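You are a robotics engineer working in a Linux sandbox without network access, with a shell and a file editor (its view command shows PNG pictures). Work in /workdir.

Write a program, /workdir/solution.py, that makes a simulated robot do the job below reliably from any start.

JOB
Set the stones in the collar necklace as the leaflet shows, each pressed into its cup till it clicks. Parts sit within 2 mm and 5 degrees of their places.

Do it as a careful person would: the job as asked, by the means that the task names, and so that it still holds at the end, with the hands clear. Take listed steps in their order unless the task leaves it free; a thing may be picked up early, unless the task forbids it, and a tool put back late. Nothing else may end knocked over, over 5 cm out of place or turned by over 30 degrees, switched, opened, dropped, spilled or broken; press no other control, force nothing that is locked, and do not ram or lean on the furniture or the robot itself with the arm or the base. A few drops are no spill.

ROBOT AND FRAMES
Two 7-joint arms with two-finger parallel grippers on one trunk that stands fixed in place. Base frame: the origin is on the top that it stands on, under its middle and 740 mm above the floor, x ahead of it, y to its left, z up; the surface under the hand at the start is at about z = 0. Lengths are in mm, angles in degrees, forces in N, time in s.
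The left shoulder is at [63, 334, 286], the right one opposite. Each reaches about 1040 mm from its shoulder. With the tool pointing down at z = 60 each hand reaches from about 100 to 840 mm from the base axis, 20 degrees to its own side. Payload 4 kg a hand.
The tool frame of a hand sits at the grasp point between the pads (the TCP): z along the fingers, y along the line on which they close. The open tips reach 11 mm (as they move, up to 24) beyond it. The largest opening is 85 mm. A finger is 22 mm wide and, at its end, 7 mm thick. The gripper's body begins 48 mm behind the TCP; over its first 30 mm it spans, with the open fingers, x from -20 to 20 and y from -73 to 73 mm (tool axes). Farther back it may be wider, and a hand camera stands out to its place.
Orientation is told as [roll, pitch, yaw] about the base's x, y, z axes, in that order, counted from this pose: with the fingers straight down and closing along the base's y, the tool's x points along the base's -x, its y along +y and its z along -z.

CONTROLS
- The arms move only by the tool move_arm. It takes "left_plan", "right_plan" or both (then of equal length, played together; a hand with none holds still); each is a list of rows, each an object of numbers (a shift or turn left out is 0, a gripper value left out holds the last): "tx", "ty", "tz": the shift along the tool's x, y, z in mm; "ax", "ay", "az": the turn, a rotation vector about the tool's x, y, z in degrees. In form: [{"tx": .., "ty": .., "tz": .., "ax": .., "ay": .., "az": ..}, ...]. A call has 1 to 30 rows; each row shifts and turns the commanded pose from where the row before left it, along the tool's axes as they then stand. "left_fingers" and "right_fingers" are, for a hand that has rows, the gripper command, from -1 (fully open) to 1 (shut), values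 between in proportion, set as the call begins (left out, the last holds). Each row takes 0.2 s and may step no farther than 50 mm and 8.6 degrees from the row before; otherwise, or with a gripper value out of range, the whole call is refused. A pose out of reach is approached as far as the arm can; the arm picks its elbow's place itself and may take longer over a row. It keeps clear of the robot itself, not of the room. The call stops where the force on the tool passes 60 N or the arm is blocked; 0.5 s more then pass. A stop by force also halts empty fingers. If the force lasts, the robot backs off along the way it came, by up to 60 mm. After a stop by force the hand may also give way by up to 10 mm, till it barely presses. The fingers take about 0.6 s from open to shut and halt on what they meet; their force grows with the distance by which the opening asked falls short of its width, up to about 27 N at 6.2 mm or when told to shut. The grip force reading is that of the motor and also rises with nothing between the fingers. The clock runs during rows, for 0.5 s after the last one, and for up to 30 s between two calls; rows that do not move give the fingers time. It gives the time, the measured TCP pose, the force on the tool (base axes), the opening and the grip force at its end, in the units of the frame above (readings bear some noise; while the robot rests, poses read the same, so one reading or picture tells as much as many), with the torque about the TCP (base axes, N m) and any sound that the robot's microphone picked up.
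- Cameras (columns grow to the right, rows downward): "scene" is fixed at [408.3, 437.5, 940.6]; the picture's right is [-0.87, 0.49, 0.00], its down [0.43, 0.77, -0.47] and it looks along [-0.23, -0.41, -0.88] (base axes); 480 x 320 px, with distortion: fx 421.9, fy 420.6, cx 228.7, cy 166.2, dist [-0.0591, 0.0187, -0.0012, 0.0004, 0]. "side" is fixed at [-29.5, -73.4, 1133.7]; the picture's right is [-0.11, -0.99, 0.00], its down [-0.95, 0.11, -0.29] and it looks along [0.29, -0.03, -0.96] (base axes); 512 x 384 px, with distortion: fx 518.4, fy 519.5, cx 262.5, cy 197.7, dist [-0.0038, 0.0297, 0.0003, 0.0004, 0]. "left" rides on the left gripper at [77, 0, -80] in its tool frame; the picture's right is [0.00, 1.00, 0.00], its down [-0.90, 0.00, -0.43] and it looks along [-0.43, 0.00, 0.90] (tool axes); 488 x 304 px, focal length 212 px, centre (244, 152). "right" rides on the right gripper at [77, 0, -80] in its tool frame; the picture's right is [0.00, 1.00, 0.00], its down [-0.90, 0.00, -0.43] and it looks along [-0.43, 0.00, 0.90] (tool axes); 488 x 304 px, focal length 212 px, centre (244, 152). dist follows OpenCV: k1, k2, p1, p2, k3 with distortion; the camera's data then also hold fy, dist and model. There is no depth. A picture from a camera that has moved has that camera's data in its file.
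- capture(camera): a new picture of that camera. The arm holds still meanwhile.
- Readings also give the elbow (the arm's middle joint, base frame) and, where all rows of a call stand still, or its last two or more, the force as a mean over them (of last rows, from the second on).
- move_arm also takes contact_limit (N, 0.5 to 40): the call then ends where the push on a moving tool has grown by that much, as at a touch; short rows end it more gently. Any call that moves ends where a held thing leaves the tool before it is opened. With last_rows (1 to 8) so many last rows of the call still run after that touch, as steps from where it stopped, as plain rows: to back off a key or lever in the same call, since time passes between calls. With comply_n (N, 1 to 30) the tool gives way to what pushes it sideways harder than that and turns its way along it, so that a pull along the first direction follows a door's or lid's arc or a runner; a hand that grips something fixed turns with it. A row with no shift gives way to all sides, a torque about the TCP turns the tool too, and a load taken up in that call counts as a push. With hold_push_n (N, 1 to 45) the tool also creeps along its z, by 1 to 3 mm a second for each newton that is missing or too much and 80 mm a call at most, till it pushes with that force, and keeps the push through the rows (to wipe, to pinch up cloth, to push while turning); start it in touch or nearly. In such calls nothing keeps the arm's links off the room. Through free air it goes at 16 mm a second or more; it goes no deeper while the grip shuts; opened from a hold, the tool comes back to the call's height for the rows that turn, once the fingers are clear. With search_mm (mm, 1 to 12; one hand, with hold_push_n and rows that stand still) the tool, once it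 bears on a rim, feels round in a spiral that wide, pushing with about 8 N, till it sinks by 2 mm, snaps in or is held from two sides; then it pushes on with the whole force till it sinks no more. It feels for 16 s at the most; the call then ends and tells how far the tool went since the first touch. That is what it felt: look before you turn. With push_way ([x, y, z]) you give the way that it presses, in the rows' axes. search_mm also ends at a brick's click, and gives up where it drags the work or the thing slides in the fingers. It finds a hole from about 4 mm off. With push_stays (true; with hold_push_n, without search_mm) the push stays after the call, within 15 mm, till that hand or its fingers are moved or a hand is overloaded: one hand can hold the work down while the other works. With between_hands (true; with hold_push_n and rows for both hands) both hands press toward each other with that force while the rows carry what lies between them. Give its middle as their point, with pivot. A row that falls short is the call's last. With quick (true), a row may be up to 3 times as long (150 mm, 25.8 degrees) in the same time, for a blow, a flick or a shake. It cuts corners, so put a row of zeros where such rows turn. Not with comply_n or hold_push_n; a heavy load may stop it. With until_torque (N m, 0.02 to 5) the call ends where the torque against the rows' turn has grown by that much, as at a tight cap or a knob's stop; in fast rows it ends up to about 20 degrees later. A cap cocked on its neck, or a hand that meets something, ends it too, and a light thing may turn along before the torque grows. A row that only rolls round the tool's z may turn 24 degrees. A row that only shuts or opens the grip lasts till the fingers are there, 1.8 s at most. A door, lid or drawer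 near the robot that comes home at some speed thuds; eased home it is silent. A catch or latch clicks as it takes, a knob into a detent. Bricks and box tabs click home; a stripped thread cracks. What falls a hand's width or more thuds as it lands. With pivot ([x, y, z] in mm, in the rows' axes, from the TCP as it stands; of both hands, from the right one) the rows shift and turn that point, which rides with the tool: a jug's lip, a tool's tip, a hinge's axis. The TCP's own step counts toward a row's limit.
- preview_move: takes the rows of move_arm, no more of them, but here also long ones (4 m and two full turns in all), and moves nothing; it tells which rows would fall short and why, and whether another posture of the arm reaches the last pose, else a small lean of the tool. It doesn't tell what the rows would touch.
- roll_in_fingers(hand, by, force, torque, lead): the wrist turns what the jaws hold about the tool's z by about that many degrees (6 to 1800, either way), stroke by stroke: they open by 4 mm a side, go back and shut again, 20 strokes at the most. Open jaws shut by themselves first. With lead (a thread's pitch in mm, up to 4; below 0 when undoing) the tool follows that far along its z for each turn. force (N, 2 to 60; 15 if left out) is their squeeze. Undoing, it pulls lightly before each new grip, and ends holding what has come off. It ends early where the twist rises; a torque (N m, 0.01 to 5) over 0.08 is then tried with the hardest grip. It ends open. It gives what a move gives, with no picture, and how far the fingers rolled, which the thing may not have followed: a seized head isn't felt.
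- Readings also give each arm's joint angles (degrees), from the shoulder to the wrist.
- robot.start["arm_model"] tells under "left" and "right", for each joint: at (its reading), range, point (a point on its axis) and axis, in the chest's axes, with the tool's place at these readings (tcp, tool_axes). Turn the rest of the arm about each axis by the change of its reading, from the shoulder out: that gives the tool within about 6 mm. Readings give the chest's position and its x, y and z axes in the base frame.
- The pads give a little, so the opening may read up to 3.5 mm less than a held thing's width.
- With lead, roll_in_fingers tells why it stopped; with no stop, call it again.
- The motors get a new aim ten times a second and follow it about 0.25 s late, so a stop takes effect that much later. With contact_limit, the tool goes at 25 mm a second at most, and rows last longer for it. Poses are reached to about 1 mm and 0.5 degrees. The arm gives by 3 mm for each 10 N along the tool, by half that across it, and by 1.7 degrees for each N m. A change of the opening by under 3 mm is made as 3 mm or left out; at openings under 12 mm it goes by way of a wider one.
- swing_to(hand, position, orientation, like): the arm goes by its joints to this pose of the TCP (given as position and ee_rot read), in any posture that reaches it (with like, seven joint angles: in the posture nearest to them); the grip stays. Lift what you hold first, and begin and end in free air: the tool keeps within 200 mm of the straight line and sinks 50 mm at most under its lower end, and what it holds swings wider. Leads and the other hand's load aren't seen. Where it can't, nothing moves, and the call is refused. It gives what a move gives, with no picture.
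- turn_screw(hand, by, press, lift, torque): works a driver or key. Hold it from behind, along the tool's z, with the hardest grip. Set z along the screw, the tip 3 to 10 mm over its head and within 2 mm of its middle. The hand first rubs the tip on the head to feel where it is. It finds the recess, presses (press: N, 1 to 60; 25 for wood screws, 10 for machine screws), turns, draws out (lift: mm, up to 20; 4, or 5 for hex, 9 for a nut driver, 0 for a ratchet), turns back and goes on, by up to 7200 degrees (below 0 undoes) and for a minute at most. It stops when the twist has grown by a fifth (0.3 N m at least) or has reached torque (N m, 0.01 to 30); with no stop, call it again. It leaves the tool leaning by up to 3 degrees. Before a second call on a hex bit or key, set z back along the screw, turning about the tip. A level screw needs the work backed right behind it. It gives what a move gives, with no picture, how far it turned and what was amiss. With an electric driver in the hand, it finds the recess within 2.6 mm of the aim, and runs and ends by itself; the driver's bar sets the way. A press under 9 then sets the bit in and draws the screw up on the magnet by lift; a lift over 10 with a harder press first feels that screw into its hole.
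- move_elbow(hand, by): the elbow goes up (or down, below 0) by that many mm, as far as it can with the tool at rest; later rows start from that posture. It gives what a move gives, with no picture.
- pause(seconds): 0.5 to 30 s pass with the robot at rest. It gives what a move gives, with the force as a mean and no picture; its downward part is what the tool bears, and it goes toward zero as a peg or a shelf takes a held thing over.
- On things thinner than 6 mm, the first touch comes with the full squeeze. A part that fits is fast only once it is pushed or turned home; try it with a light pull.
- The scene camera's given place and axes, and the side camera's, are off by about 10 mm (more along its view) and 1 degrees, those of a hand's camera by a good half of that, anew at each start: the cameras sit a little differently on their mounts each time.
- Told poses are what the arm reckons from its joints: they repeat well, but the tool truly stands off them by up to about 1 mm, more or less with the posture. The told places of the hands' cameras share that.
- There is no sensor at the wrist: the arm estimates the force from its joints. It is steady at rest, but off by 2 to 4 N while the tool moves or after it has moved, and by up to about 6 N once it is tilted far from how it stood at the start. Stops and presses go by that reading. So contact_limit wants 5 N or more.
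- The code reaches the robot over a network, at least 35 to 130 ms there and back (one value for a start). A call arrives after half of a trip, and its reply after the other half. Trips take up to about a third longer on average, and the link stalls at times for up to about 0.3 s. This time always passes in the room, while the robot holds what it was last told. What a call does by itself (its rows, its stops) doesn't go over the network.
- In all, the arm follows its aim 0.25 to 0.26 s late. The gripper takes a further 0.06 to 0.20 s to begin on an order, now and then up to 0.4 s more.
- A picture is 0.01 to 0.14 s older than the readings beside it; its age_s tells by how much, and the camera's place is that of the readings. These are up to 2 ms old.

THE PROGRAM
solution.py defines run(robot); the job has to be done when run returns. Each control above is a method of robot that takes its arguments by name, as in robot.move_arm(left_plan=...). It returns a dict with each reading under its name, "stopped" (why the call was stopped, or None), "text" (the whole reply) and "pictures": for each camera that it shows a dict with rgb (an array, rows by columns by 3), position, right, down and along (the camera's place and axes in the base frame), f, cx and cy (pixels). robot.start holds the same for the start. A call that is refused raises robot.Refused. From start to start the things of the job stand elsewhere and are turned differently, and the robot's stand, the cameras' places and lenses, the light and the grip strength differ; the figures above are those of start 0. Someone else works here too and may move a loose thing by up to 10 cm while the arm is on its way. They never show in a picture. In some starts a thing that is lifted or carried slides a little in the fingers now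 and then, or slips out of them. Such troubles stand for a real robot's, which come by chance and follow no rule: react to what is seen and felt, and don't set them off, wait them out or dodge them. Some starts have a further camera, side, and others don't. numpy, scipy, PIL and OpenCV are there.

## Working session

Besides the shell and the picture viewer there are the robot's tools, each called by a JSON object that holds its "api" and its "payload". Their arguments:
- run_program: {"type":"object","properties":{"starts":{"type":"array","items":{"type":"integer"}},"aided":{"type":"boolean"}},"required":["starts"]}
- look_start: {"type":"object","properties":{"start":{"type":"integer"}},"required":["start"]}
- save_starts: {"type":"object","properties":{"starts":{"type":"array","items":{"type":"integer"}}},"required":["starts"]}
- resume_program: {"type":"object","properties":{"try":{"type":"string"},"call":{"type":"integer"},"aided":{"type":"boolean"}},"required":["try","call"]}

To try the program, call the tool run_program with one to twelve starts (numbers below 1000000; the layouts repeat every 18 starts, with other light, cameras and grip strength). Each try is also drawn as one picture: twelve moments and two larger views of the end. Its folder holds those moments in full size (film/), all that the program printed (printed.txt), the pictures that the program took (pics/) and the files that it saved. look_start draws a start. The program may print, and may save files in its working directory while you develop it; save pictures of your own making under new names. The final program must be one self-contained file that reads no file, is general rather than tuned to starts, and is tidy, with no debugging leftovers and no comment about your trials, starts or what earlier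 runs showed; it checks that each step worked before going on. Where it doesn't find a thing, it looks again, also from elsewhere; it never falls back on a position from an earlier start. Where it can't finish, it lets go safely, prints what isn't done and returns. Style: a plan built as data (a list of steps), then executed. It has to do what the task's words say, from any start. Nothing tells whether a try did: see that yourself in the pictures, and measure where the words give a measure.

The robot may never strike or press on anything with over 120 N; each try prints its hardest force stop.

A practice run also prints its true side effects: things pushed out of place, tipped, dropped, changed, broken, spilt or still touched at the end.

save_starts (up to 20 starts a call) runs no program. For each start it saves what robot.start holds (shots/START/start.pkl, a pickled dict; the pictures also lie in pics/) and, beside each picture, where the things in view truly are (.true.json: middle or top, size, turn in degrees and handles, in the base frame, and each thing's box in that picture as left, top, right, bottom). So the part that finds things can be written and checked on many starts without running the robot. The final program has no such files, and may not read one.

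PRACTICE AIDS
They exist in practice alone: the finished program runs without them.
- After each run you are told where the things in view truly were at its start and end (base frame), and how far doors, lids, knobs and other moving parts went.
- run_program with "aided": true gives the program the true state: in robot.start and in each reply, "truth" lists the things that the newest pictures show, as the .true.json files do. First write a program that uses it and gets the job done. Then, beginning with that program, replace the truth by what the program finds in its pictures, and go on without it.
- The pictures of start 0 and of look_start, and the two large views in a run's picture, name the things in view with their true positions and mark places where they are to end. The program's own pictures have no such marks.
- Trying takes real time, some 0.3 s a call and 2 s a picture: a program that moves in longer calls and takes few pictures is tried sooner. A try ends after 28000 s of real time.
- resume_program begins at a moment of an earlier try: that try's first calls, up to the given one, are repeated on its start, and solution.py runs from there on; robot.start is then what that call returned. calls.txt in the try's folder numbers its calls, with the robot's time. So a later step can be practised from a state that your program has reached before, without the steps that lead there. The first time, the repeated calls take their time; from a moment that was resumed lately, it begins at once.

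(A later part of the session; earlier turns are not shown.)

```bash
cd /workdir; cat dev/parts/a_head.py dev/parts/b_hand.py
```

```text
"""Set the stones in the collar necklace, in the order of the leaflet.

Each hand calibrates its camera on the necklace.  The stones are then found, turned gem up where
they lie otherwise, carried to their cups, seated, and pressed with the shut fingertips till they
snap in.  Lengths are in mm, angles in degrees, forces in N.
"""
import functools
import itertools
from dataclasses import dataclass, field, replace

import cv2
import numpy as np
from scipy.ndimage import find_objects, median_filter
from scipy.optimize import least_squares
from scipy.spatial import ConvexHull
from scipy.spatial.transform import Rotation

# ------------------------------------------------------------------------------------------------
# The plan and the parts
# ------------------------------------------------------------------------------------------------

# The leaflet's steps: (step, kind of stone, its cup's place along and across the necklace's axis,
# from the middle of the neck ring).
PLAN = [
    (2, "pearl", 69.3, 29.2), (2, "pearl", 69.3, -29.2),
    (2, "pearl", 28.8, 71.2), (2, "pearl", 28.8, -71.2),
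    (3, "round", 75.0, 0.0), (3, "round", 53.1, 54.1), (3, "round", 53.1, -54.1),
    (4, "oval", 102.0, 20.4), (4, "oval", 102.0, -20.4),
    (4, "oval", 58.4, 87.6), (4, "oval", 58.4, -87.6),
    (5, "square", 86.8, 58.2), (5, "square", 86.8, -58.2),
    (6, "teardrop", 167.0, 0.0), (6, "hexagon", 131.0, 0.0),
]

TABLE_Z, MAT_Z, PAD_Z, RIM_Z = 0.0, 10.0, 22.0, 27.0
SEATED_Z, HOME_Z = 25.3, 24.0         # a stone's underside, loose in its cup and snapped in
MAT_BOX = (-79.5, 197.3, -348.3, 348.3)   # extents along and across the necklace's axis
PAD_BOX = (-73.0, 190.3, -109.5, 109.5)
RIM_WIDTH = 1.95                      # from a stone's outline to the outside of its cup
NECK_RING = (-2.5, 60.5)              # its middle along the axis, and its radius
STONE_HEIGHT, BAND_TOP, CHAMFER = 12.0, 6.6, 0.7

# The parts of the robot that stand on the table, as (x, y, radius, top).
COLUMNS = np.array([(0, 0, 48, 1000), (48, 0, 28, 125), (60, 330, 52, 1000), (60, -330, 52, 1000)], float)


def polygon(half_length, half_width, corners):
    angles = np.arange(corners) * 2 * np.pi / corners
    return np.column_stack([half_length * np.cos(angles), half_width * np.sin(angles)])


# The outlines of the stones as they sit in the necklace, counterclockwise.
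OUTLINES = {
    "pearl": polygon(7, 7, 12),
    "round": polygon(9, 9, 12),
    "oval": polygon(11, 7.5, 12),
    "square": np.array([(9.2, 1.4), (1.4, 9.2), (-1.4, 9.2), (-9.2, 1.4),
                        (-9.2, -1.4), (-1.4, -9.2), (1.4, -9.2), (9.2, -1.4)]),
    "hexagon": polygon(10.5, 10.5, 6),
    "teardrop": np.array([(14, 0), (12.66, 5), (9, 8.66), (4, 10), (-1, 8.66), (-8.8, 4.2),
                          (-13.3, 0), (-8.8, -4.2), (-1, -8.66), (4, -10), (9, -8.66), (12.66, -5)]),
}
RADII = {kind: np.linalg.norm(outline, axis=1).max() for kind, outline in OUTLINES.items()}
SYMMETRY = {"pearl": 30, "round": 30, "oval": 180, "square": 90, "hexagon": 60, "teardrop": 360}


class Trouble(Exception):
    """A step did not work; the caller looks again and tries anew."""


# ------------------------------------------------------------------------------------------------
# Geometry
# ------------------------------------------------------------------------------------------------

UP = np.array([0.0, 0.0, 1.0])
FINGERS_DOWN = np.diag([-1.0, 1.0, -1.0])


def unit(vector):
    return vector / np.linalg.norm(vector, axis=-1, keepdims=True)


def turn(rotation_vector):
    return Rotation.from_rotvec(np.array(rotation_vector, float), degrees=True).as_matrix()


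def turn_vector(matrix):
    return Rotation.from_matrix(matrix).as_rotvec(degrees=True)


def about_z(angle):
    cos, sin = np.cos(np.radians(angle)), np.sin(np.radians(angle))
    return np.array([[cos, -sin, 0], [sin, cos, 0], [0, 0, 1.0]])


def bearing(vector):
    return float(np.degrees(np.arctan2(vector[1], vector[0])))


def heading(angle):
    return about_z(angle)[:, 0]


def wrap(angle, period=360.0):
    return (angle + period / 2) % period - period / 2


def angle_between(a, b):
    return float(np.degrees(np.arctan2(np.linalg.norm(np.cross(a, b)), np.dot(a, b))))


@dataclass
class Pose:
    p: np.ndarray
    R: np.ndarray

    def __call__(self, points):
        return np.asarray(points, float) @ self.R.T + self.p

    def local(self, points):
        return (np.asarray(points, float) - self.p) @ self.R

    def __matmul__(self, other):
        return Pose(self(other.p), self.R @ other.R)

    def inverse(self):
        return Pose(-self.p @ self.R, self.R.T)

    def shifted(self, shift):
        return Pose(self.p + shift, self.R)

    def at_height(self, z):
        return Pose(np.array([self.p[0], self.p[1], z]), self.R)

    @property
    def tilt(self):
        return angle_between(self.R[:, 2], UP)


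def tool_pose(point, yaw, pitch=0.0):
    """The tool pointing down; a positive pitch lifts the camera's side, about the closing line."""
    return Pose(np.array(point, float), about_z(yaw) @ turn([0, pitch, 0]) @ FINGERS_DOWN)


def yaw_and_lean(rotation):
    """Split a tool orientation into a turn about the vertical and the lean that follows it."""
    whole = rotation @ FINGERS_DOWN
    yaw = float(np.degrees(np.arctan2(whole[1, 0] - whole[0, 1], whole[0, 0] + whole[1, 1])))
    return yaw, turn_vector(about_z(-yaw) @ whole)


def with_z(points, z):
    points = np.asarray(points, float)
    return np.concatenate([points, np.full(points.shape[:-1] + (1,), float(z))], axis=-1)


def edge_normals(outline):
    along = unit(np.roll(outline, -1, axis=0) - outline)
    return np.column_stack([along[:, 1], -along[:, 0]])


def grown(outline, by):
    after = edge_normals(outline)
    before = np.roll(after, 1, axis=0)
    return outline + by * (before + after) / (1 + (before * after).sum(axis=1, keepdims=True))


def along_outline(outline, count):
    """Evenly spaced points of an outline, with their outward normals."""
    edges = np.roll(outline, -1, axis=0) - outline
    lengths = np.linalg.norm(edges, axis=1)
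    starts = np.concatenate([[0], np.cumsum(lengths)])
    way = (np.arange(count) + 0.5) * starts[-1] / count
    edge = np.searchsorted(starts, way) - 1
    points = outline[edge] + edges[edge] * ((way - starts[edge]) / lengths[edge])[:, None]
    return points, edge_normals(outline)[edge]


def box_corners(xs, ys, zs):
    return np.array(list(itertools.product(xs, ys, zs)), float)


# ------------------------------------------------------------------------------------------------
# Hands and their cameras
# ------------------------------------------------------------------------------------------------

FULL_OPENING, PAD_HALF_WIDTH, PAD_THICKNESS = 85.0, 11.0, 7.0
CAMERA_IN_TOOL = np.array([77.0, 0.0, -80.0])
UPPER_ARM, FOREARM, WRIST_TO_TCP = 421.0, 314.5, 310.0
PARK_RADIUS, PARK_Z = 295.0, 300.0
PRESS_FORCES = (18, 26, 32, 38, 44, 49)
SIDEWAYS_GIVE = 0.4     # how far the arm yields to a sideways push, in mm per N


def tip_reach(opening):
    """How far the fingertips stand beyond the TCP; the fingers swing on links of 57 mm."""
    return 24.4 - 57 + float(np.sqrt(57 ** 2 - (opening / 2 - 5.5) ** 2))


def finger_solids(opening):
    """The corners of the convex pieces of both fingers, in the tool frame."""
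    tip, inner = tip_reach(opening), opening / 2
    pieces = [
        box_corners((-11, 11), (inner, inner + PAD_THICKNESS), (tip - 38, tip)),
        box_corners((-8, 8), (inner + 6, inner + 15), (tip - 45, tip - 6)),
        np.vstack([box_corners((-15, 15), (inner + 1, inner + 24), (tip - 38, tip - 48)),
                   box_corners((-21, 21), (4, 50 + 0.32 * opening), (-52,))]),
    ]
    palm = box_corners((-32, 32), (-42, 42), (-52, -70))
    return [piece * [1, side, 1] for piece in pieces for side in (1, -1)] + [palm]


def sample(image, pixels):
    """Bilinear values of an image at (column, row) places."""
    flat = np.ascontiguousarray(pixels.reshape(-1, pixels.shape[-2], 2), np.float32)
    values = cv2.remap(image, flat, None, cv2.INTER_LINEAR, borderMode=cv2.BORDER_CONSTANT)
    return values.reshape(pixels.shape[:-1] + image.shape[2:])


def fill_hull(image, pixels, value):
    hull = cv2.convexHull(np.round(np.clip(pixels, -4000, 4000) * 16).astype(np.int32))
    cv2.fillConvexPoly(image, hull, value, shift=4)


class View:
    """A picture of a hand's camera, with the tool's pose and opening at that time."""

    def __init__(self, hand, picture):
        self.hand, self.rgb = hand, picture["rgb"]
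        self.focal = picture["f"]
        self.middle = np.array([picture["cx"], picture["cy"]]) - 0.5
        axes = np.column_stack([picture["right"], picture["down"], picture["along"]])
        self.told = Pose(np.array(picture["position"], float), turn(turn_vector(axes)))
        self.told_tool, self.opening = hand.told, hand.opening
        self.refresh()

    def refresh(self):
        """Apply the hand's present calibration, and mark what the fingers leave in sight."""
        self.camera = self.camera_with(self.hand.mount).shifted(-self.hand.bias)
        self.tool = self.told_tool.shifted(-self.hand.bias)
        hidden = np.zeros(self.rgb.shape[:2], np.uint8)
        for solid in finger_solids(self.opening):
            fill_hull(hidden, self.pixels(self.tool(solid)), 1)
        self.free = 1.0 - cv2.dilate(hidden, np.ones((3, 3), np.uint8)).astype(np.float32)
        self.beside_stones = self.beside_necklace = self.free

    def camera_with(self, mount):
        return self.told @ Pose(mount[:3], turn(mount[3:]))

    def pixels(self, points, camera=None):
        local = (camera or self.camera).local(points)
        return local[..., :2] / np.maximum(local[..., 2:], 1.0) * self.focal + self.middle

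    def rays(self, pixels):
        return with_z((np.asarray(pixels, float) - self.middle) / self.focal, 1) @ self.camera.R.T

    def on_level(self, pixels, z):
        rays = self.rays(pixels)
        return self.camera.p + rays * (z - self.camera.p[2]) / np.minimum(rays[..., 2:], -1e-3)

    def covers(self, point, radius=8.0):
        """Whether the picture shows a place and its surroundings well."""
        around = np.vstack([point + with_z(polygon(radius, radius, 8), 0), point])
        to_camera, sight = self.camera.p - point, np.linspace(point, self.camera.p, 25)[:, None]
        hidden = (np.linalg.norm(sight[..., :2] - COLUMNS[:, :2], axis=2) < COLUMNS[:, 2] + 4) & (
            sight[..., 2] < COLUMNS[:, 3])
        return bool(np.linalg.norm(to_camera) < 380 and angle_between(to_camera, UP) < 52
                    and not hidden.any() and sample(self.free, self.pixels(around)).min() > 0.5)


class Hand:
    """One arm with its gripper and camera.  Poses are in the frame in which the board was measured."""

    def __init__(self, robot, side):
        self.robot, self.side = robot, side
        self.outward = 1 if side == "left" else -1
        model = robot.start["arm_model"][side]
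        chest = np.array(robot.start["chest position"], float)
        self.shoulder = chest + [model["point"][0][0], model["point"][0][1], model["point"][1][2]]
        self.roll_sign = np.sign(model["axis"][6][2])
        self.mount = np.zeros(6)    # the camera's shift and turn from where it is told to be
        self.bias = np.zeros(3)     # told position less true position
        self.white = np.ones(3)     # the colour that this camera gives to the grey mat
        self.parked = False
        self.sounds = []
        self.read(robot.start)
        self.aim = self.told        # the commanded pose, a mean over so many readings
        self.readings = 2

    def read(self, reply):
        angles = reply[self.side + "_ee_rot"]
        self.told = Pose(np.array(reply[self.side + "_position"], float),
                         Rotation.from_euler("xyz", angles, degrees=True).as_matrix() @ FINGERS_DOWN)
        self.force = np.array(reply[self.side + "_wrist_force"], float)
        self.opening = reply[self.side + "_finger_gap"]
        self.joints = reply[self.side + "_joint angles"]
        if reply.get("heard"):
            self.sounds.append(str(reply["heard"]))

    def has_heard(self, word):
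        return any(word in sound for sound in self.sounds)

    @property
    def pose(self):
        return self.told.shifted(-self.bias)

    @property
    def goal(self):
        """The commanded pose, from which the next rows start."""
        return self.aim.shifted(-self.bias)

    def look(self):
        return View(self, self.robot.capture(camera=self.side)["pictures"][self.side])

    def rows(self, poses, step=45.0, angle=8.0):
        """The rows that lead through these poses, each with the commanded pose at its end."""
        rows, at = [], self.aim
        for pose in poses:
            shift = pose.p + self.bias - at.p
            spin = turn_vector(at.R.T @ pose.R)
            if np.linalg.norm(spin) < 0.02:
                spin = np.zeros(3)
            count = int(np.ceil(max(np.linalg.norm(shift) / step, np.linalg.norm(spin) / angle, 1)))
            for _ in range(count):
                values = np.concatenate([shift @ at.R, spin]) / count
                at = Pose(at.p + shift / count, at.R @ turn(spin / count))
                rows.append((dict(zip(("tx", "ty", "tz", "ax", "ay", "az"), values.tolist())), at))
        return rows

    def command(self, control, **arguments):
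        """Call a control that moves the arm; tell whether it ended at an expected touch."""
        try:
            reply = getattr(self.robot, control)(**arguments)
        except self.robot.Refused as refusal:
            raise Trouble(str(refusal)) from refusal
        self.read(reply)
        short = [text for key, text in reply.items() if "out of reach" in key]
        touched = "as much as was asked" in (reply["stopped"] or "")
        if short or (reply["stopped"] and not touched):
            self.aim, self.readings = self.told, 1
            raise Trouble(reply["stopped"] or f"the {self.side} arm fell short at {short[0]}")
        return touched

    def move(self, *poses, step=45.0, opening=None, contact=None, pushing=False):
        """Go through the poses.  With a contact limit, tell whether the tool touched something."""
        rows = self.rows(poses, step)
        options = {} if contact is None else {"contact_limit": contact}
        if opening is not None:
            options[self.side + "_fingers"] = float(1 - 2 * min(opening / FULL_OPENING, 1))
        for first in range(0, len(rows), 30):
            part, before = rows[first:first + 30], self.aim
            touched = self.command("move_arm", **{self.side + "_plan": [row for row, _ in part]}, **options)
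            self.aim = part[-1][1]
            if touched:
                way = unit(self.aim.p - before.p)
                self.aim, self.readings = self.aim.shifted(way * ((self.told.p - self.aim.p) @ way)), 2
                return True
        LOG.append((NCALL[0], self.side, (self.told.p - self.aim.p).round(2), np.round(turn_vector(self.told.R @ self.aim.R.T), 2), len(rows), self.readings))  # DBG
        if contact is None and not pushing and len(rows) > 1:
            self.readings = min(self.readings + 1, 6)
            self.aim = self.aim.shifted((self.told.p - self.aim.p) / self.readings)
        return False

    def grip(self, opening):
        self.move(self.goal, opening=opening)

    def probe(self, pose):
        """Come down on a pose from above with about 8 N; how far over it the tool comes to rest."""
        self.move(self.goal.at_height(pose.p[2] + 5), *(pose.shifted(z * UP) for z in (5, 3, 1, -1, -4)),
                  pushing=True)
        return self.pose.p[2] - pose.p[2]

    def press(self, pose, unloaded):
        """Push harder step by step till something snaps, aiming aside so that the push stays plumb."""
        for force in PRESS_FORCES:
            if self.has_heard("snap"):
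                return
            felt, lead = self.force - unloaded, self.goal.p - pose.p
            lead = (lead + SIDEWAYS_GIVE * felt * [1, 1, 0]) * np.clip(force / max(felt[2], 1.0), 0.8, 2.5)
            self.move(pose.shifted(np.clip(lead, [-10, -10, -36], [10, 10, 0])), pushing=True)
            say('   press', lead, self.pose.p - pose.p, self.force - unloaded, self.sounds)  # DBG

    def polar(self, pose):
        """Radius and bearing from the shoulder, height, yaw against that bearing, and lean."""
        offset = pose.p - self.shoulder
        yaw, lean = yaw_and_lean(pose.R)
        return np.array([np.hypot(*offset[:2]), bearing(offset), pose.p[2],
                         (yaw - bearing(offset)) % 360, *lean])

    def from_polar(self, values):
        radius, direction, z, twist = values[:4]
        point = with_z((self.shoulder + radius * heading(direction))[:2], z)
        return Pose(point, about_z(direction + twist) @ turn(values[4:]) @ FINGERS_DOWN)

    def route(self, *poses, start=None):
        """A way round the shoulder through the poses that keeps the last joint off its ends."""
        at = self.polar(start or self.goal)
        by_joint = 180 + self.roll_sign * self.joints[6]
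        if np.allclose(at, self.polar(self.goal)) and np.linalg.norm(at[4:]) < 15:
            at[3] = by_joint + wrap(at[3] - by_joint)
        way = []
        for pose in poses:
            to = self.polar(pose)
            change = to - at
            arc = np.radians(abs(change[1])) * max(at[0], to[0])
            angle = np.hypot(change[1] + change[3], np.linalg.norm(change[4:]))
            count = int(np.ceil(max(np.hypot(arc, np.hypot(change[0], change[2])) / 42, angle / 7.5, 1)))
            way += [self.from_polar(at + change * i / count) for i in range(1, count + 1)]
            at = to
        return way

    def can_follow(self, way):
        """Ask the robot whether the arm gets along this way."""
        keep = np.unique(np.linspace(0, len(way) - 1, min(len(way), 30)).round().astype(int))
        rows = self.rows([way[i] for i in keep], step=1000.0, angle=180.0)
        reply = self.robot.preview_move(**{self.side + "_plan": [row for row, _ in rows]})
        say('   preview', [text for key, text in reply.items() if "fall short" in key]) if any("fall short" in key for key in reply) else 0  # DBG
        return not any("fall short" in key for key in reply)

    def strain(self, pose):
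        """How awkward a pose is with the elbow up: 0 is easy, from 1 on it is out of reach."""
        to_wrist = pose.p - WRIST_TO_TCP * pose.R[:, 2] - self.shoulder
        span = np.linalg.norm(to_wrist)
        if not 250 < span < 725:
            return 2.0
        pitch_axis = unit(np.cross(UP, to_wrist))
        drop = np.arccos((span ** 2 + FOREARM ** 2 - UPPER_ARM ** 2) / (2 * span * FOREARM))
        forearm = turn(pitch_axis * np.degrees(drop)) @ to_wrist / span
        bend_axis = unit(np.cross(forearm, pose.R[:, 2]))
        bend = angle_between(forearm, pose.R[:, 2])
        swivel = angle_between(bend_axis, pitch_axis)
        roll = angle_between(bend_axis, -pose.R[:, 1])
        return max(0.0, (290 - span) / 40, (span - 680) / 45, (25 - bend) / 18, (bend - 95) / 17,
                   (swivel - 80) / 40, (roll - 120) / 35)

    def beside_shoulder(self, direction):
        twist = 90 if self.polar(self.goal)[3] < 180 else 270
        return self.from_polar(np.array([PARK_RADIUS, self.outward * direction, PARK_Z, twist, 0, 0, 0]))

    def swing(self, pose):
        """Go to a pose by the joints, ending with the elbow up and the wrist unflipped."""
        _, direction, _, twist = self.polar(pose)[:4]
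        like = [-direction, 25, 0, 100, 0, 55, self.roll_sign * (twist - 180)]
        angles = Rotation.from_matrix(pose.R @ FINGERS_DOWN).as_euler("xyz", degrees=True)
        self.command("swing_to", hand=self.side, position=(pose.p + self.bias).tolist(),
                     orientation=angles.tolist(), like=[float(angle) for angle in like])
        self.aim, self.readings = self.told, 1

    def park(self):
        """Fold the arm away to the rear, where the other arm has room beside its base."""
        if not self.parked:
            self.move(*self.route(self.beside_shoulder(0), self.beside_shoulder(140)), opening=0)
            self.parked = True

    def unpark(self):
        if self.parked:
            self.parked = False
            self.move(*self.route(self.beside_shoulder(0)))
```

```bash
cd /workdir; cat dev/parts/c_necklace.py dev/parts/d_stones.py
```

```text
# ------------------------------------------------------------------------------------------------
# Seeing the necklace
# ------------------------------------------------------------------------------------------------

CUP_OUTLINES = {kind: grown(outline, RIM_WIDTH) for kind, outline in OUTLINES.items()}


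@dataclass(eq=False)
class Cup:
    step: int
    kind: str
    place: np.ndarray       # in the necklace's frame, at the height of the rim
    filled: bool = False


def necklace_pose(x, y, yaw):
    """The necklace's frame: on the table under the middle of the neck ring, x toward the pendant."""
    return Pose(np.array([x, y, 0.0]), about_z(yaw))


def outside_box(points, box):
    """How far points lie outside a rectangle; below 0 inside it."""
    return np.maximum(np.maximum(box[0] - points[..., 0], points[..., 0] - box[1]),
                      np.maximum(box[2] - points[..., 1], points[..., 1] - box[3]))


def level_grid(xs, ys, z):
    return with_z(np.stack(np.meshgrid(xs, ys, indexing="ij"), axis=-1), z)


def wire_points(cups):
    """Points along the neck ring and along the links that join it and the cups."""
    ring = polygon(NECK_RING[1], NECK_RING[1], 72) + (NECK_RING[0], 0)
    places = [cup.place[:2] for cup in cups]
    links = [(a, b) for a, b in itertools.combinations(places, 2) if np.linalg.norm(a - b) < 43]
    links += [(place, 0.75 * place) for place in places if np.linalg.norm(place) < 80]
    return np.vstack([ring] + [np.linspace(a, b, 8) for a, b in links])


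class Board:
    """Mat and pad, and on them the necklace, which slides a little between its pins."""

    def __init__(self, necklace, cups):
        self.frame = self.necklace = necklace
        self.cups, self.wires = cups, wire_points(cups)

    def in_reach(self, point):
        """Whether a loose stone can lie there: on the table before the leaflet, off the robot's feet."""
        return (-40 < point[0] < self.frame.p[0] - MAT_BOX[0] + 5 and -560 < point[1] < 400
                and all(np.linalg.norm(point[:2] - COLUMNS[:, :2], axis=1) > COLUMNS[:, 2]))

    def floor_under(self, points):
        local = self.frame.local(points)
        return np.select([outside_box(local, PAD_BOX) < 0, outside_box(local, MAT_BOX) < 0],
                         [PAD_Z, MAT_Z], TABLE_Z)

    def height_under(self, points):
        """The height of what a stone would lie on, the necklace's cups included."""
        heights, local = self.floor_under(points), self.necklace.local(points)[..., None, :2]
        for cup in self.cups:
            outline = OUTLINES[cup.kind]
            beyond = ((local - outline - cup.place[:2]) * edge_normals(outline)).sum(axis=-1).max(axis=-1)
            heights = np.select([beyond < 0.6, beyond < RIM_WIDTH], [SEATED_Z, RIM_Z], heights)
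        return heights

    def mat_colour(self, views):
        grid = self.frame(level_grid(np.arange(-60, 180, 6), np.r_[-330:-130:6, 130:330:6], MAT_Z))
        seen = [(view, view.pixels(grid)) for view in views]
        colour = np.median(np.vstack([sample(view.rgb, pixels)[sample(view.free, pixels) > 0.99]
                                      for view, pixels in seen]), axis=0)
        return colour / colour[1]

    def mask(self, view):
        """Mark in a view what lies beside the set stones, and what beside the whole necklace."""
        def cover(image, outline, top):
            prism = np.vstack([with_z(outline, PAD_Z), with_z(outline, top)])
            fill_hull(image, view.pixels(self.necklace(prism)), 0)

        view.beside_stones = view.free.copy()
        for cup in self.cups:
            if cup.filled:
                cover(view.beside_stones, grown(OUTLINES[cup.kind], 1.5) + cup.place[:2], HOME_Z + STONE_HEIGHT)
        view.beside_necklace = view.beside_stones.copy()
        for cup in self.cups:
            cover(view.beside_necklace, grown(CUP_OUTLINES[cup.kind], 1.0) + cup.place[:2], RIM_Z)
        for point in self.wires:
            cover(view.beside_necklace, point + polygon(3.3, 3.3, 6), RIM_Z - 1)

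    def follow(self, view):
        """Bring the necklace's pose up to date by the empty cups in a picture; where each was seen."""
        cups = [cup for cup in self.cups if not cup.filled and view.covers(self.necklace(cup.place), 1)]
        if not cups:
            return {}
        necklace = slide_onto_rims(view, self.necklace, cups)
        seen = {cup: view.on_level(pixel, RIM_Z) for cup, pixel in sight_cups(view, necklace, cups)}
        if seen:
            places, found = np.array([cup.place for cup in seen]), self.necklace.local(list(seen.values()))
            arms = places - places.mean(axis=0)
            spin = about_z(np.degrees(np.cross(arms, found - places)[:, 2].sum() / ((arms ** 2).sum() + 60 ** 2)))
            self.necklace = self.necklace @ Pose(found.mean(axis=0) - spin @ places.mean(axis=0), spin)
        return seen


def brightness(view):
    return cv2.GaussianBlur(view.rgb.astype(np.float32) @ np.float32([0.7, 0.3, 0]), (0, 0), 0.5)


def match_necklace(view, cups, around, reach, yaws, scales=(1.0,)):
    """Slide the pattern of the cups over the rectified picture; the best score, pose and scale."""
    cell, corner = 2.0, np.array([10.0, -100.0])
    pattern = np.zeros((86 * 4, 101 * 4), np.uint8)
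    for cup in cups:
        fill_hull(pattern, ((CUP_OUTLINES[cup.kind] + cup.place[:2] - corner) / cell * 4 + 1.5)[:, ::-1], 255)
    pattern = cv2.resize(pattern, (101, 86), interpolation=cv2.INTER_AREA).astype(np.float32)
    pattern = cv2.GaussianBlur(pattern, (0, 0), 0.8)
    image = np.sqrt(brightness(view))
    image = np.where(view.free > 0.5, image, np.percentile(image, 10)).astype(np.float32)
    centre = corner + np.array(pattern.shape) * cell / 2
    xs, ys = (np.arange(-reach, size * cell + reach, cell) for size in pattern.shape)
    best = (-1.0, None, 1.0)
    for yaw, scale in itertools.product(yaws, scales):
        frame = Pose(with_z(around[:2], 0), about_z(yaw))
        grid = level_grid((xs + corner[0] - centre[0]) * scale, (ys + corner[1] - centre[1]) * scale, RIM_Z)
        flat = cv2.GaussianBlur(sample(image, view.pixels(frame(grid))), (0, 0), 0.6)
        _, score, _, (column, row) = cv2.minMaxLoc(cv2.matchTemplate(flat, pattern, cv2.TM_CCOEFF_NORMED))
        if score > best[0]:
            origin = frame(with_z((np.array([xs[row], ys[column]]) - centre) * scale, 0))
            best = (score, necklace_pose(origin[0], origin[1], yaw), scale)
    return best


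def slide_onto_rims(view, necklace, cups):
    """The necklace's pose, shifted so that the outlines of these cups are bright inside and dark outside."""
    image, score = np.log(brightness(view) + 10), 0.0
    shifts = level_grid(np.arange(-7, 8), np.arange(-7, 8), 0).reshape(-1, 1, 3)
    for cup in cups:
        points, normals = along_outline(CUP_OUTLINES[cup.kind], 36)
        inner, outer = (view.pixels(necklace(with_z(points + side * normals, 0) + cup.place + shifts))
                        for side in (-1.0, 1.2))
        fall = np.clip(sample(image, inner) - sample(image, outer), -0.6, 0.6)
        score += (fall * sample(view.free, inner) * sample(view.free, outer)).sum(axis=1)
    return necklace.shifted(necklace.R @ shifts[score.argmax(), 0])


def measure_cup(view, image, necklace, kind, place, reach):
    """Fit a cup's bright rim near its expected place; the cup's middle, or None."""
    points, normals = along_outline(CUP_OUTLINES[kind], 48)
    design = np.column_stack([normals, np.ones(len(normals))])
    fit = np.zeros(3)       # shift along and across, and swelling by glare
    for span in (reach, 1.3, 1.0):
        offsets = np.arange(-span - 0.4, span + 0.41, 0.1)
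        line = (points + place[:2] + fit[:2])[:, None] + normals[:, None] * (offsets + fit[2])[:, None]
        pixels = view.pixels(necklace(with_z(line, RIM_Z)))
        profile = sample(image, pixels)
        fall = profile[:, :-8] - profile[:, 8:]
        peak = fall.argmax(axis=1)
        seen = (sample(view.free, pixels).min(axis=1) > 0.5) & (fall.max(axis=1) > 4)
        seen &= (peak > 0) & (peak < fall.shape[1] - 1)
        if seen.mean() < 0.6:
            return None
        found, weights = offsets[4:-4][peak], seen.astype(float)
        for _ in range(8):
            change = np.linalg.lstsq(design * weights[:, None], found * weights, rcond=None)[0]
            misses = found - design @ change
            weights = seen / np.sqrt(1 + (misses / 0.25) ** 2)
        fit += change
    if (seen & (abs(misses) < 0.5)).mean() < 0.62 or abs(fit[2]) > 0.8:
        return None
    return necklace(place + [fit[0], fit[1], 0])


def sight_cups(view, necklace, cups, scale=1.0, reach=2.0):
    """The empty cups that a picture shows, as pairs of cup and pixel."""
    image, sightings = brightness(view), []
    for cup in cups:
        middle = measure_cup(view, image, necklace, cup.kind, cup.place * [scale, scale, 1], reach)
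        if middle is not None:
            sightings.append((cup, view.pixels(middle)))
    return sightings


def adjust(sighted, necklace):
    """The camera's mount and the necklace's pose that best explain the cups in several pictures."""
    def misses(values):
        pose, parts = necklace_pose(*values[6:9]), [values[:6] / [6, 6, 10, 1, 1, 1]]
        for (view, sightings), error in zip(sighted, values[9:].reshape(-1, 6)):
            camera = view.camera_with(values[:6]).shifted(-view.hand.bias) @ Pose(error[:3], turn(error[3:]))
            pixels = view.pixels(pose([cup.place for cup, _ in sightings]), camera)
            parts += [(pixels - [pixel for _, pixel in sightings]).ravel() / 0.15,
                      error / [0.25, 0.25, 0.25, 0.04, 0.04, 0.04]]
        return np.concatenate(parts)

    start = np.concatenate([sighted[0][0].hand.mount, necklace.p[:2], [bearing(necklace.R[:, 0])],
                            np.zeros(6 * len(sighted))])
    result = least_squares(misses, start, loss="soft_l1", f_scale=2.0, max_nfev=40)
    return result.x[:6], necklace_pose(*result.x[6:9]), float(np.median(abs(result.fun)))


# ------------------------------------------------------------------------------------------------
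# Seeing the stones
# ------------------------------------------------------------------------------------------------

# Rings of a stone's crown as (scale of the outline, height above the underside).
CUT_CROWN = [(0.94, 7.9), (0.81, 10.0), (0.5, STONE_HEIGHT)]
DOMED_CROWN = [(0.94, 8.0), (0.93, 9.6), (0.82, 11.0), (0.58, 11.8), (0.3, STONE_HEIGHT)]
MIDDLE = np.array([0.0, 0.0, 5.2])      # a stone's centre of mass

# Weights of red, green and blue that make a gem stand out from mat, wood and gold, and its hue.
GEM_COLOURS = {
    "teardrop": ((0.9, -1.32, 0.42), 9), "round": ((0.9, -1.32, 0.42), 28),
    "square": ((0.9, -1.32, 0.42), 58), "hexagon": ((-0.7, 0.4, 0.3), 125),
    "oval": ((-0.9, 1.32, -0.42), 183),
}
DIRECTIONS = polygon(1, 1, 36)


class Shape:
    """A kind of stone as a convex body: origin in its underside, z toward the gem."""

    def __init__(self, kind):
        outline = OUTLINES[kind]
        crown = DOMED_CROWN if kind == "pearl" else CUT_CROWN
        rings = [with_z(grown(outline, -CHAMFER), 0), with_z(outline, CHAMFER), with_z(outline, BAND_TOP)]
        rings += [with_z(outline * scale, z) for scale, z in crown]
        self.corners = np.vstack(rings)
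        self.radius = np.linalg.norm(self.corners - MIDDLE, axis=1).max()
        index = np.arange(len(self.corners)).reshape(len(rings), -1)
        after = np.roll(index, -1, axis=1)
        faces = [(index[0, ::-1], "gold"), (index[-1], "gem")]
        for ring in (0, 1, *range(3, len(rings) - 1)):
            quads = np.column_stack([index[ring], after[ring], after[ring + 1], index[ring + 1]])
            faces += [(quad, "gold" if ring < 2 else "gem") for quad in quads]
        loops = [self.corners[face] for face, _ in faces]
        areas = np.array([np.cross(loop, np.roll(loop, -1, axis=0)).sum(axis=0) / 2 for loop in loops])
        self.normals, self.areas = unit(areas), np.linalg.norm(areas, axis=1)
        self.gold = np.array([part == "gold" for _, part in faces])
        self.touches = np.zeros((len(faces), len(self.corners)), np.float32)
        self.rests = {}     # the orientations in which it can lie on a level surface
        for row, (face, _), loop, normal in zip(self.touches, faces, loops, self.normals):
            row[face] = 1
            inward = np.cross(normal, unit(np.roll(loop, -1, axis=0) - loop))
            if ((MIDDLE - loop) * inward).sum(axis=1).min() > -0.3:
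                tilt = angle_between(normal, -UP)
                rest = turn([0, tilt, 0]) @ about_z(-bearing(normal))
                self.rests[round(tilt), round(bearing(normal)) % SYMMETRY[kind]] = rest


SHAPES = {kind: Shape(kind) for kind in OUTLINES}


@dataclass(eq=False)
class Stone:
    kind: str               # None while only its gold has been seen
    middle: np.ndarray
    pose: Pose = None       # known once it has been measured from close by
    views: list = field(default_factory=list)
    misfit: float = 0.0
    failures: int = 0

    @property
    def on_pad(self):
        return self.middle[2] > PAD_Z


def balanced(view):
    return cv2.GaussianBlur((view.rgb / view.hand.white).astype(np.float32), (0, 0), 0.6)


def chroma(colours):
    logs = np.log(np.maximum(colours, 0) + 4)
    return logs[..., 0] - logs[..., 1], logs[..., 2] - logs[..., 1]


def gem_signal(colours, kind):
    if kind != "pearl":
        return colours @ np.float32(GEM_COLOURS[kind][0]) * ~is_gold(colours)
    red, blue = chroma(colours)
    pale = np.clip((blue + 0.22) / 0.09, 0, 1) * np.clip((0.25 - np.maximum(abs(red), blue)) / 0.1, 0, 1)
    return colours[..., 1] * pale


def is_gold(colours):
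    """Gold is yellower than the wood, which itself turns yellow where it is overexposed."""
    red, blue = chroma(colours)
    limit = np.clip(-0.22 - 2.5 * red, -0.5, np.where(colours[..., 1] > 195, -0.45, -0.22))
    return (blue < limit) & (red > -0.1) & (red < -0.6 * blue)


def disc(size):
    return cv2.getStructuringElement(cv2.MORPH_ELLIPSE, (size, size))


def blobs(mask):
    count, labels = cv2.connectedComponents(mask.astype(np.uint8), connectivity=4)
    for label, box in enumerate(find_objects(labels), 1):
        rows, columns = np.nonzero(labels[box] == label)
        yield rows + box[0].start, columns + box[1].start


def on_floor(view, board, pixel, height):
    """The middle of a stone of which this pixel shows a point at that height."""
    for level in (PAD_Z, MAT_Z, TABLE_Z):
        point = view.on_level(pixel, level + height)
        if board.floor_under(point + with_z(polygon(3, 3, 8), 0)).max() >= level:
            return with_z(point[:2], level + 6)


def surroundings(view, board, colours):
    """For each place of a picture, how bright the mat would look there and how blue the floor is."""
    rows, columns = np.mgrid[0:colours.shape[0]:4, 0:colours.shape[1]:4]
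    floor = board.floor_under(view.on_level(np.dstack([columns, rows]), MAT_Z))
    light = colours[::4, ::4, 1] / np.select([floor == PAD_Z, floor == MAT_Z], [0.51, 1.0], 1.68)
    free = view.free[::4, ::4] > 0.5
    return [cv2.resize(median_filter(np.where(free, part, np.median(part[free])), 15), colours.shape[1::-1])
            for part in (light, chroma(colours[::4, ::4])[1])]


def spot_stones(view, board, pearls_on_necklace):
    """All that looks like a loose stone in a picture.  Glare on an empty cup looks like a pearl."""
    colours = balanced(view)
    red, blue = chroma(colours)
    light, floor_blue = surroundings(view, board, colours)
    creamy = (blue < -0.07) & (abs(blue - floor_blue) > 0.06)
    white = gem_signal(colours, "pearl") > light * np.where(creamy, 0.85, 1.5)
    white = cv2.morphologyEx(white.astype(np.uint8), cv2.MORPH_OPEN, disc(3)) > 0
    coloured = (np.hypot(red, blue) > 0.3) & (blue > -0.17 - 0.05 * red) & (colours.max(axis=2) > 25)
    gold = cv2.morphologyEx(is_gold(colours) * view.beside_necklace, cv2.MORPH_OPEN, disc(4)) > 0.5
    masks = [("gem", coloured, 25), ("pearl", white, 35), (None, gold, 35)]
    stones, sights = [], []
    for look, mask, least in masks:
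        for rows, columns in blobs(mask & (view.beside_stones > 0.5)):
            if len(rows) < 12:
                continue
            pixels = np.column_stack([columns, rows]).astype(float)
            middle = on_floor(view, board, pixels.mean(axis=0), 8)
            distance = np.linalg.norm(middle - view.camera.p)
            rays = unit(view.rays(pixels))
            area = ((rays @ view.camera.R[:, 2]) ** 3).sum() * (distance / view.focal) ** 2
            spread = abs(np.linalg.eigvalsh(np.cov(rays.T * distance))) ** 0.5
            glare = (look == "pearl" and view.beside_necklace[rows, columns].mean() < 0.5
                     and not (pearls_on_necklace and np.median(view.rgb[rows, columns, 1]) < 235))
            if (not (least < area < 520 and spread[1] > 1.3 and spread[2] < 9 and view.covers(middle))
                    or glare or not board.in_reach(middle)
                    or any(np.linalg.norm(other - unit(rays.mean(axis=0))) * distance < 13 for other in sights)):
                continue
            kind = look
            if look == "gem":
                strong = np.argsort(np.hypot(red, blue)[rows, columns])[len(rows) // 2:]
                hue = bearing([np.median(part[rows, columns][strong]) for part in (red, blue)])
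                kind = min(GEM_COLOURS, key=lambda name: abs(wrap(GEM_COLOURS[name][1] - hue)))
            stones.append(Stone(kind, middle))
            sights.append(unit(rays.mean(axis=0)))
    return stones


def gem_mask(colours, kind, shown, offset):
    """Where a gem shows in a patch of a picture; offset is the distance from the patch's middle."""
    signal = gem_signal(colours, kind) * shown
    if kind != "pearl":
        strong = np.percentile(signal[offset < 8], 80)
        return (signal > strong * (0.2 if kind == "hexagon" else 0.4)) & (strong > 12)
    mask = signal > max(0.4 * np.percentile(signal[offset < 8], 90), 45)
    grey_floor = (signal > 0.5 * colours[..., 1]) & (offset > 13)
    if grey_floor.mean() > 0.01:
        blue = chroma(colours)[1]
        mask &= (blue < np.median(blue[grey_floor]) - 0.05) | (signal > 1.5 * np.median(signal[grey_floor]))
    return mask


class Sighting:
    """The outlines of a stone's gem, of its gold and of the whole, across the line of sight.

    An outline is kept as its extent in each of the DIRECTIONS, in mm at the stone's distance.
    """
    CELL, HALF = 0.25, 24.0

    def __init__(self, view, middle, kind):
        sight = unit(middle - view.camera.p)
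        right = unit(np.cross(view.camera.R[:, 1], sight))
        self.eye = Pose(view.camera.p, np.column_stack([right, np.cross(sight, right), sight]))
        self.distance = np.linalg.norm(middle - view.camera.p)
        steps = np.arange(-self.HALF, self.HALF, self.CELL)
        grid = level_grid(steps, steps, self.distance)
        pixels = view.pixels(self.eye(grid))
        colours = sample(balanced(view), pixels)
        offset = np.linalg.norm(grid[..., :2], axis=-1)
        for_gem, for_gold = ((sample(mask, pixels) > 0.5) & (offset < 18)
                             for mask in (view.beside_stones, view.beside_necklace))
        gem = self.nearest(gem_mask(colours, kind, for_gem, offset), offset)
        gold = is_gold(colours) & for_gold
        whole = self.nearest(cv2.morphologyEx((gem | gold).astype(np.uint8), cv2.MORPH_CLOSE, disc(13)), offset)
        gem, gold = gem & whole, gold & whole & ~gem
        self.gold_share = gold.sum() / max(gold.sum() + gem.sum(), 1)
        parts = [("gem", gem, for_gem)] * int(self.gold_share < 0.75)
        parts += [("gold", gold, for_gold), ("whole", whole, for_gold)] * int(self.gold_share > 0.3)
        self.on_necklace = (for_gem & ~for_gold)[offset < 9].mean() > 0.2
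        self.outlines = {}
        for part, mask, shown in parts:
            if mask.sum() * self.CELL ** 2 > 20:
                extents = grid[mask][:, :2] @ DIRECTIONS.T
                weights = cv2.erode(shown.astype(np.uint8), disc(5))[mask][extents.argmax(axis=0)].astype(float)
                if kind == "pearl":     # its lower side mirrors the floor's colour
                    lower = DIRECTIONS @ (UP @ self.eye.R)[:2] < -0.22
                    weights[lower & gem[mask][extents.argmax(axis=0)]] *= 0.2
                if weights.mean() > 0.25:
                    self.outlines[part] = (extents.max(axis=0), weights)
        if self.outlines:
            self.middle = self.eye(grid[whole].mean(axis=0))
        self.debug = colours, gem, gold  # DBG

    @staticmethod
    def nearest(mask, offset):
        """The blob that has most of itself near the middle, without thin strands."""
        mask = cv2.morphologyEx(mask.astype(np.uint8), cv2.MORPH_OPEN, disc(7))
        count, labels = cv2.connectedComponents(mask)
        if count < 2:
            return mask > 0
        return labels == 1 + np.bincount(labels.ravel(), np.exp(-(offset.ravel() / 8) ** 2))[1:].argmax()

    def at_height(self, z):
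        sight = self.middle - self.eye.p
        return self.eye.p + sight * (z - self.eye.p[2]) / sight[2]

    def misses(self, shape, rotations, places, slack=0.0):
        """By how much the stone in each of these poses misses what was seen, a slack shift apart."""
        corners = self.eye.local(shape.corners @ rotations.transpose(0, 2, 1) + places[:, None])
        extents = (corners[..., :2] / corners[..., 2:] * self.distance) @ DIRECTIONS.T
        to_eye = np.einsum("hij,hi->hj", rotations, unit(self.eye.p - places - rotations @ MIDDLE))
        facing = np.maximum(to_eye @ shape.normals.T, 0)
        result = []
        for part, (seen, weights) in self.outlines.items():
            faces = {"whole": True, "gem": ~shape.gold, "gold": shape.gold}[part]
            shown = (facing * faces) @ shape.touches > 0
            result.append(seen - np.where(shown[..., None], extents, -10.0).max(axis=1))
        weights = np.concatenate([weights for _, weights in self.outlines.values()])
        result = np.hstack(result) * weights
        if slack:
            shifts = np.tile(DIRECTIONS, (len(self.outlines), 1)) * weights[:, None]
            result -= np.clip(result @ np.linalg.pinv(shifts).T, -slack, slack) @ shifts.T
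        result = result.reshape(len(places), len(self.outlines), -1)
        weights = weights.reshape(len(self.outlines), -1)
        swelling = np.clip(result.sum(axis=2) / (weights.sum(axis=1) + 2), -0.7, 0.7)     # by blur
        result = (result - swelling[..., None] * weights).reshape(len(places), -1)
        share = (facing * shape.gold) @ shape.areas / (facing @ shape.areas) - self.gold_share
        share -= np.clip(share, -0.1, 0.6 if self.on_necklace else 0.25)
        return np.hstack([result, np.tile(10 * share[:, None], 6)])


def misfit(misses):
    """A mean of the misses that a few bad places don't spoil."""
    return np.mean(np.sqrt(misses ** 2 + 0.01) - 0.1, axis=-1)


def refine(sightings, shape, pose_of, count):
    """Vary pose_of(values) from zeros till it matches the sightings; the pose and its misfit."""
    def misses(values):
        poses = [pose_of(row) for row in np.atleast_2d(values)]
        rotations, places = np.array([pose.R for pose in poses]), np.array([pose.p for pose in poses])
        return np.hstack([sighting.misses(shape, rotations, places, slack=1.5 * (sighting is not sightings[-1]))
                          for sighting in sightings])

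    values, nudges = np.zeros(count), np.vstack([np.zeros(count), np.eye(count), -np.eye(count)]) * 0.25
    for _ in range(12):
        tried = misses(values + nudges)
        slopes = (tried[1:count + 1] - tried[count + 1:]) / 0.5
        weighted = slopes / np.sqrt(1 + (tried[0] / 0.2) ** 2)
        step = np.linalg.solve(weighted @ slopes.T + 0.05 * np.eye(count), weighted @ tried[0])
        values -= np.clip(step, -2, 2)
        if abs(step).max() < 0.02:
            break
    return pose_of(values), float(misfit(misses(values))[0])


def standing_on(shape, rotation, middle, level):
    lowest = (shape.corners @ rotation[2]).min()
    return Pose(with_z((middle - rotation @ MIDDLE)[:2], level - lowest), rotation)


def fit_stone(sightings, kind, board, leaning=False):
    """The pose in which a stone of this kind best matches the sightings, and its misfit."""
    shape, latest = SHAPES[kind], sightings[-1]
    rests = list(shape.rests.values())
    if leaning:
        rests = [turn([0, tilt, 0]) @ about_z(spin) for tilt in (25, 50, 75, 110, 150)
                 for spin in range(0, SYMMETRY[kind], 30)]
    rotations = np.array([about_z(yaw) @ rest for rest in rests for yaw in range(0, 360, 15)])
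    places = latest.middle - rotations @ MIDDLE
    rough = sum(misfit(sighting.misses(shape, rotations, places, slack=np.inf)) for sighting in sightings)
    rough = rough.reshape(len(rests), -1)
    chosen = [rotations[rest * rough.shape[1] + rough[rest].argmin()] for rest in rough.min(axis=1).argsort()[:3]]
    near = latest.middle + level_grid(np.arange(-13, 14), np.arange(-13, 14), 0).reshape(-1, 3)
    results = []
    for rotation, level in itertools.product(chosen, set(board.height_under(near))):
        start = latest.at_height(level + 6)

        def pose_of(values):
            spin = turn(np.r_[values[3:], 0] * 5) @ about_z(values[2] * 5) if leaning else about_z(values[2] * 5)
            return standing_on(shape, spin @ rotation, start + [*values[:2], 0], level)

        pose, cost = refine(sightings, shape, pose_of, 5 if leaning else 3)
        corners = pose(shape.corners * [0.8, 0.8, 1])
        sunk = (board.height_under(corners) - corners[:, 2]).max() > (4 if level < SEATED_Z else 1)
        base = pose(MIDDLE) + with_z(polygon(2, 2, 4), 0) if level < RIM_Z else corners
        borne = board.height_under(base).max() >= level
        unusual = abs(wrap(pose.tilt, 90)) > 1 or level == RIM_Z
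        results.append((cost + 0.2 * (sunk or not borne) + 0.06 * unusual, pose))
    cost, pose = min(results, key=lambda result: result[0])
    return pose, cost


def measure_stone(views, middle, kinds, board):
    """Which of these kinds the stone near middle is, how it lies, and the misfit; or None."""
    results = []
    for kind in kinds:
        sightings = [Sighting(view, middle, kind) for view in views]
        if all(sighting.outlines for sighting in sightings):
            pose, cost = fit_stone(sightings, kind, board)
            around = board.floor_under(pose(MIDDLE) + with_z(polygon(16, 16, 8), 0))
            if cost > 0.3 and len(views) > 1 and (np.ptp(around) > 0 or around[0] == PAD_Z):
                leaning, leaning_cost = fit_stone(sightings, kind, board, leaning=True)
                if leaning_cost < 0.7 * cost:
                    pose, cost = leaning, leaning_cost
            results.append((kind, pose, cost))
    return min(results, key=lambda result: result[2], default=None)
```

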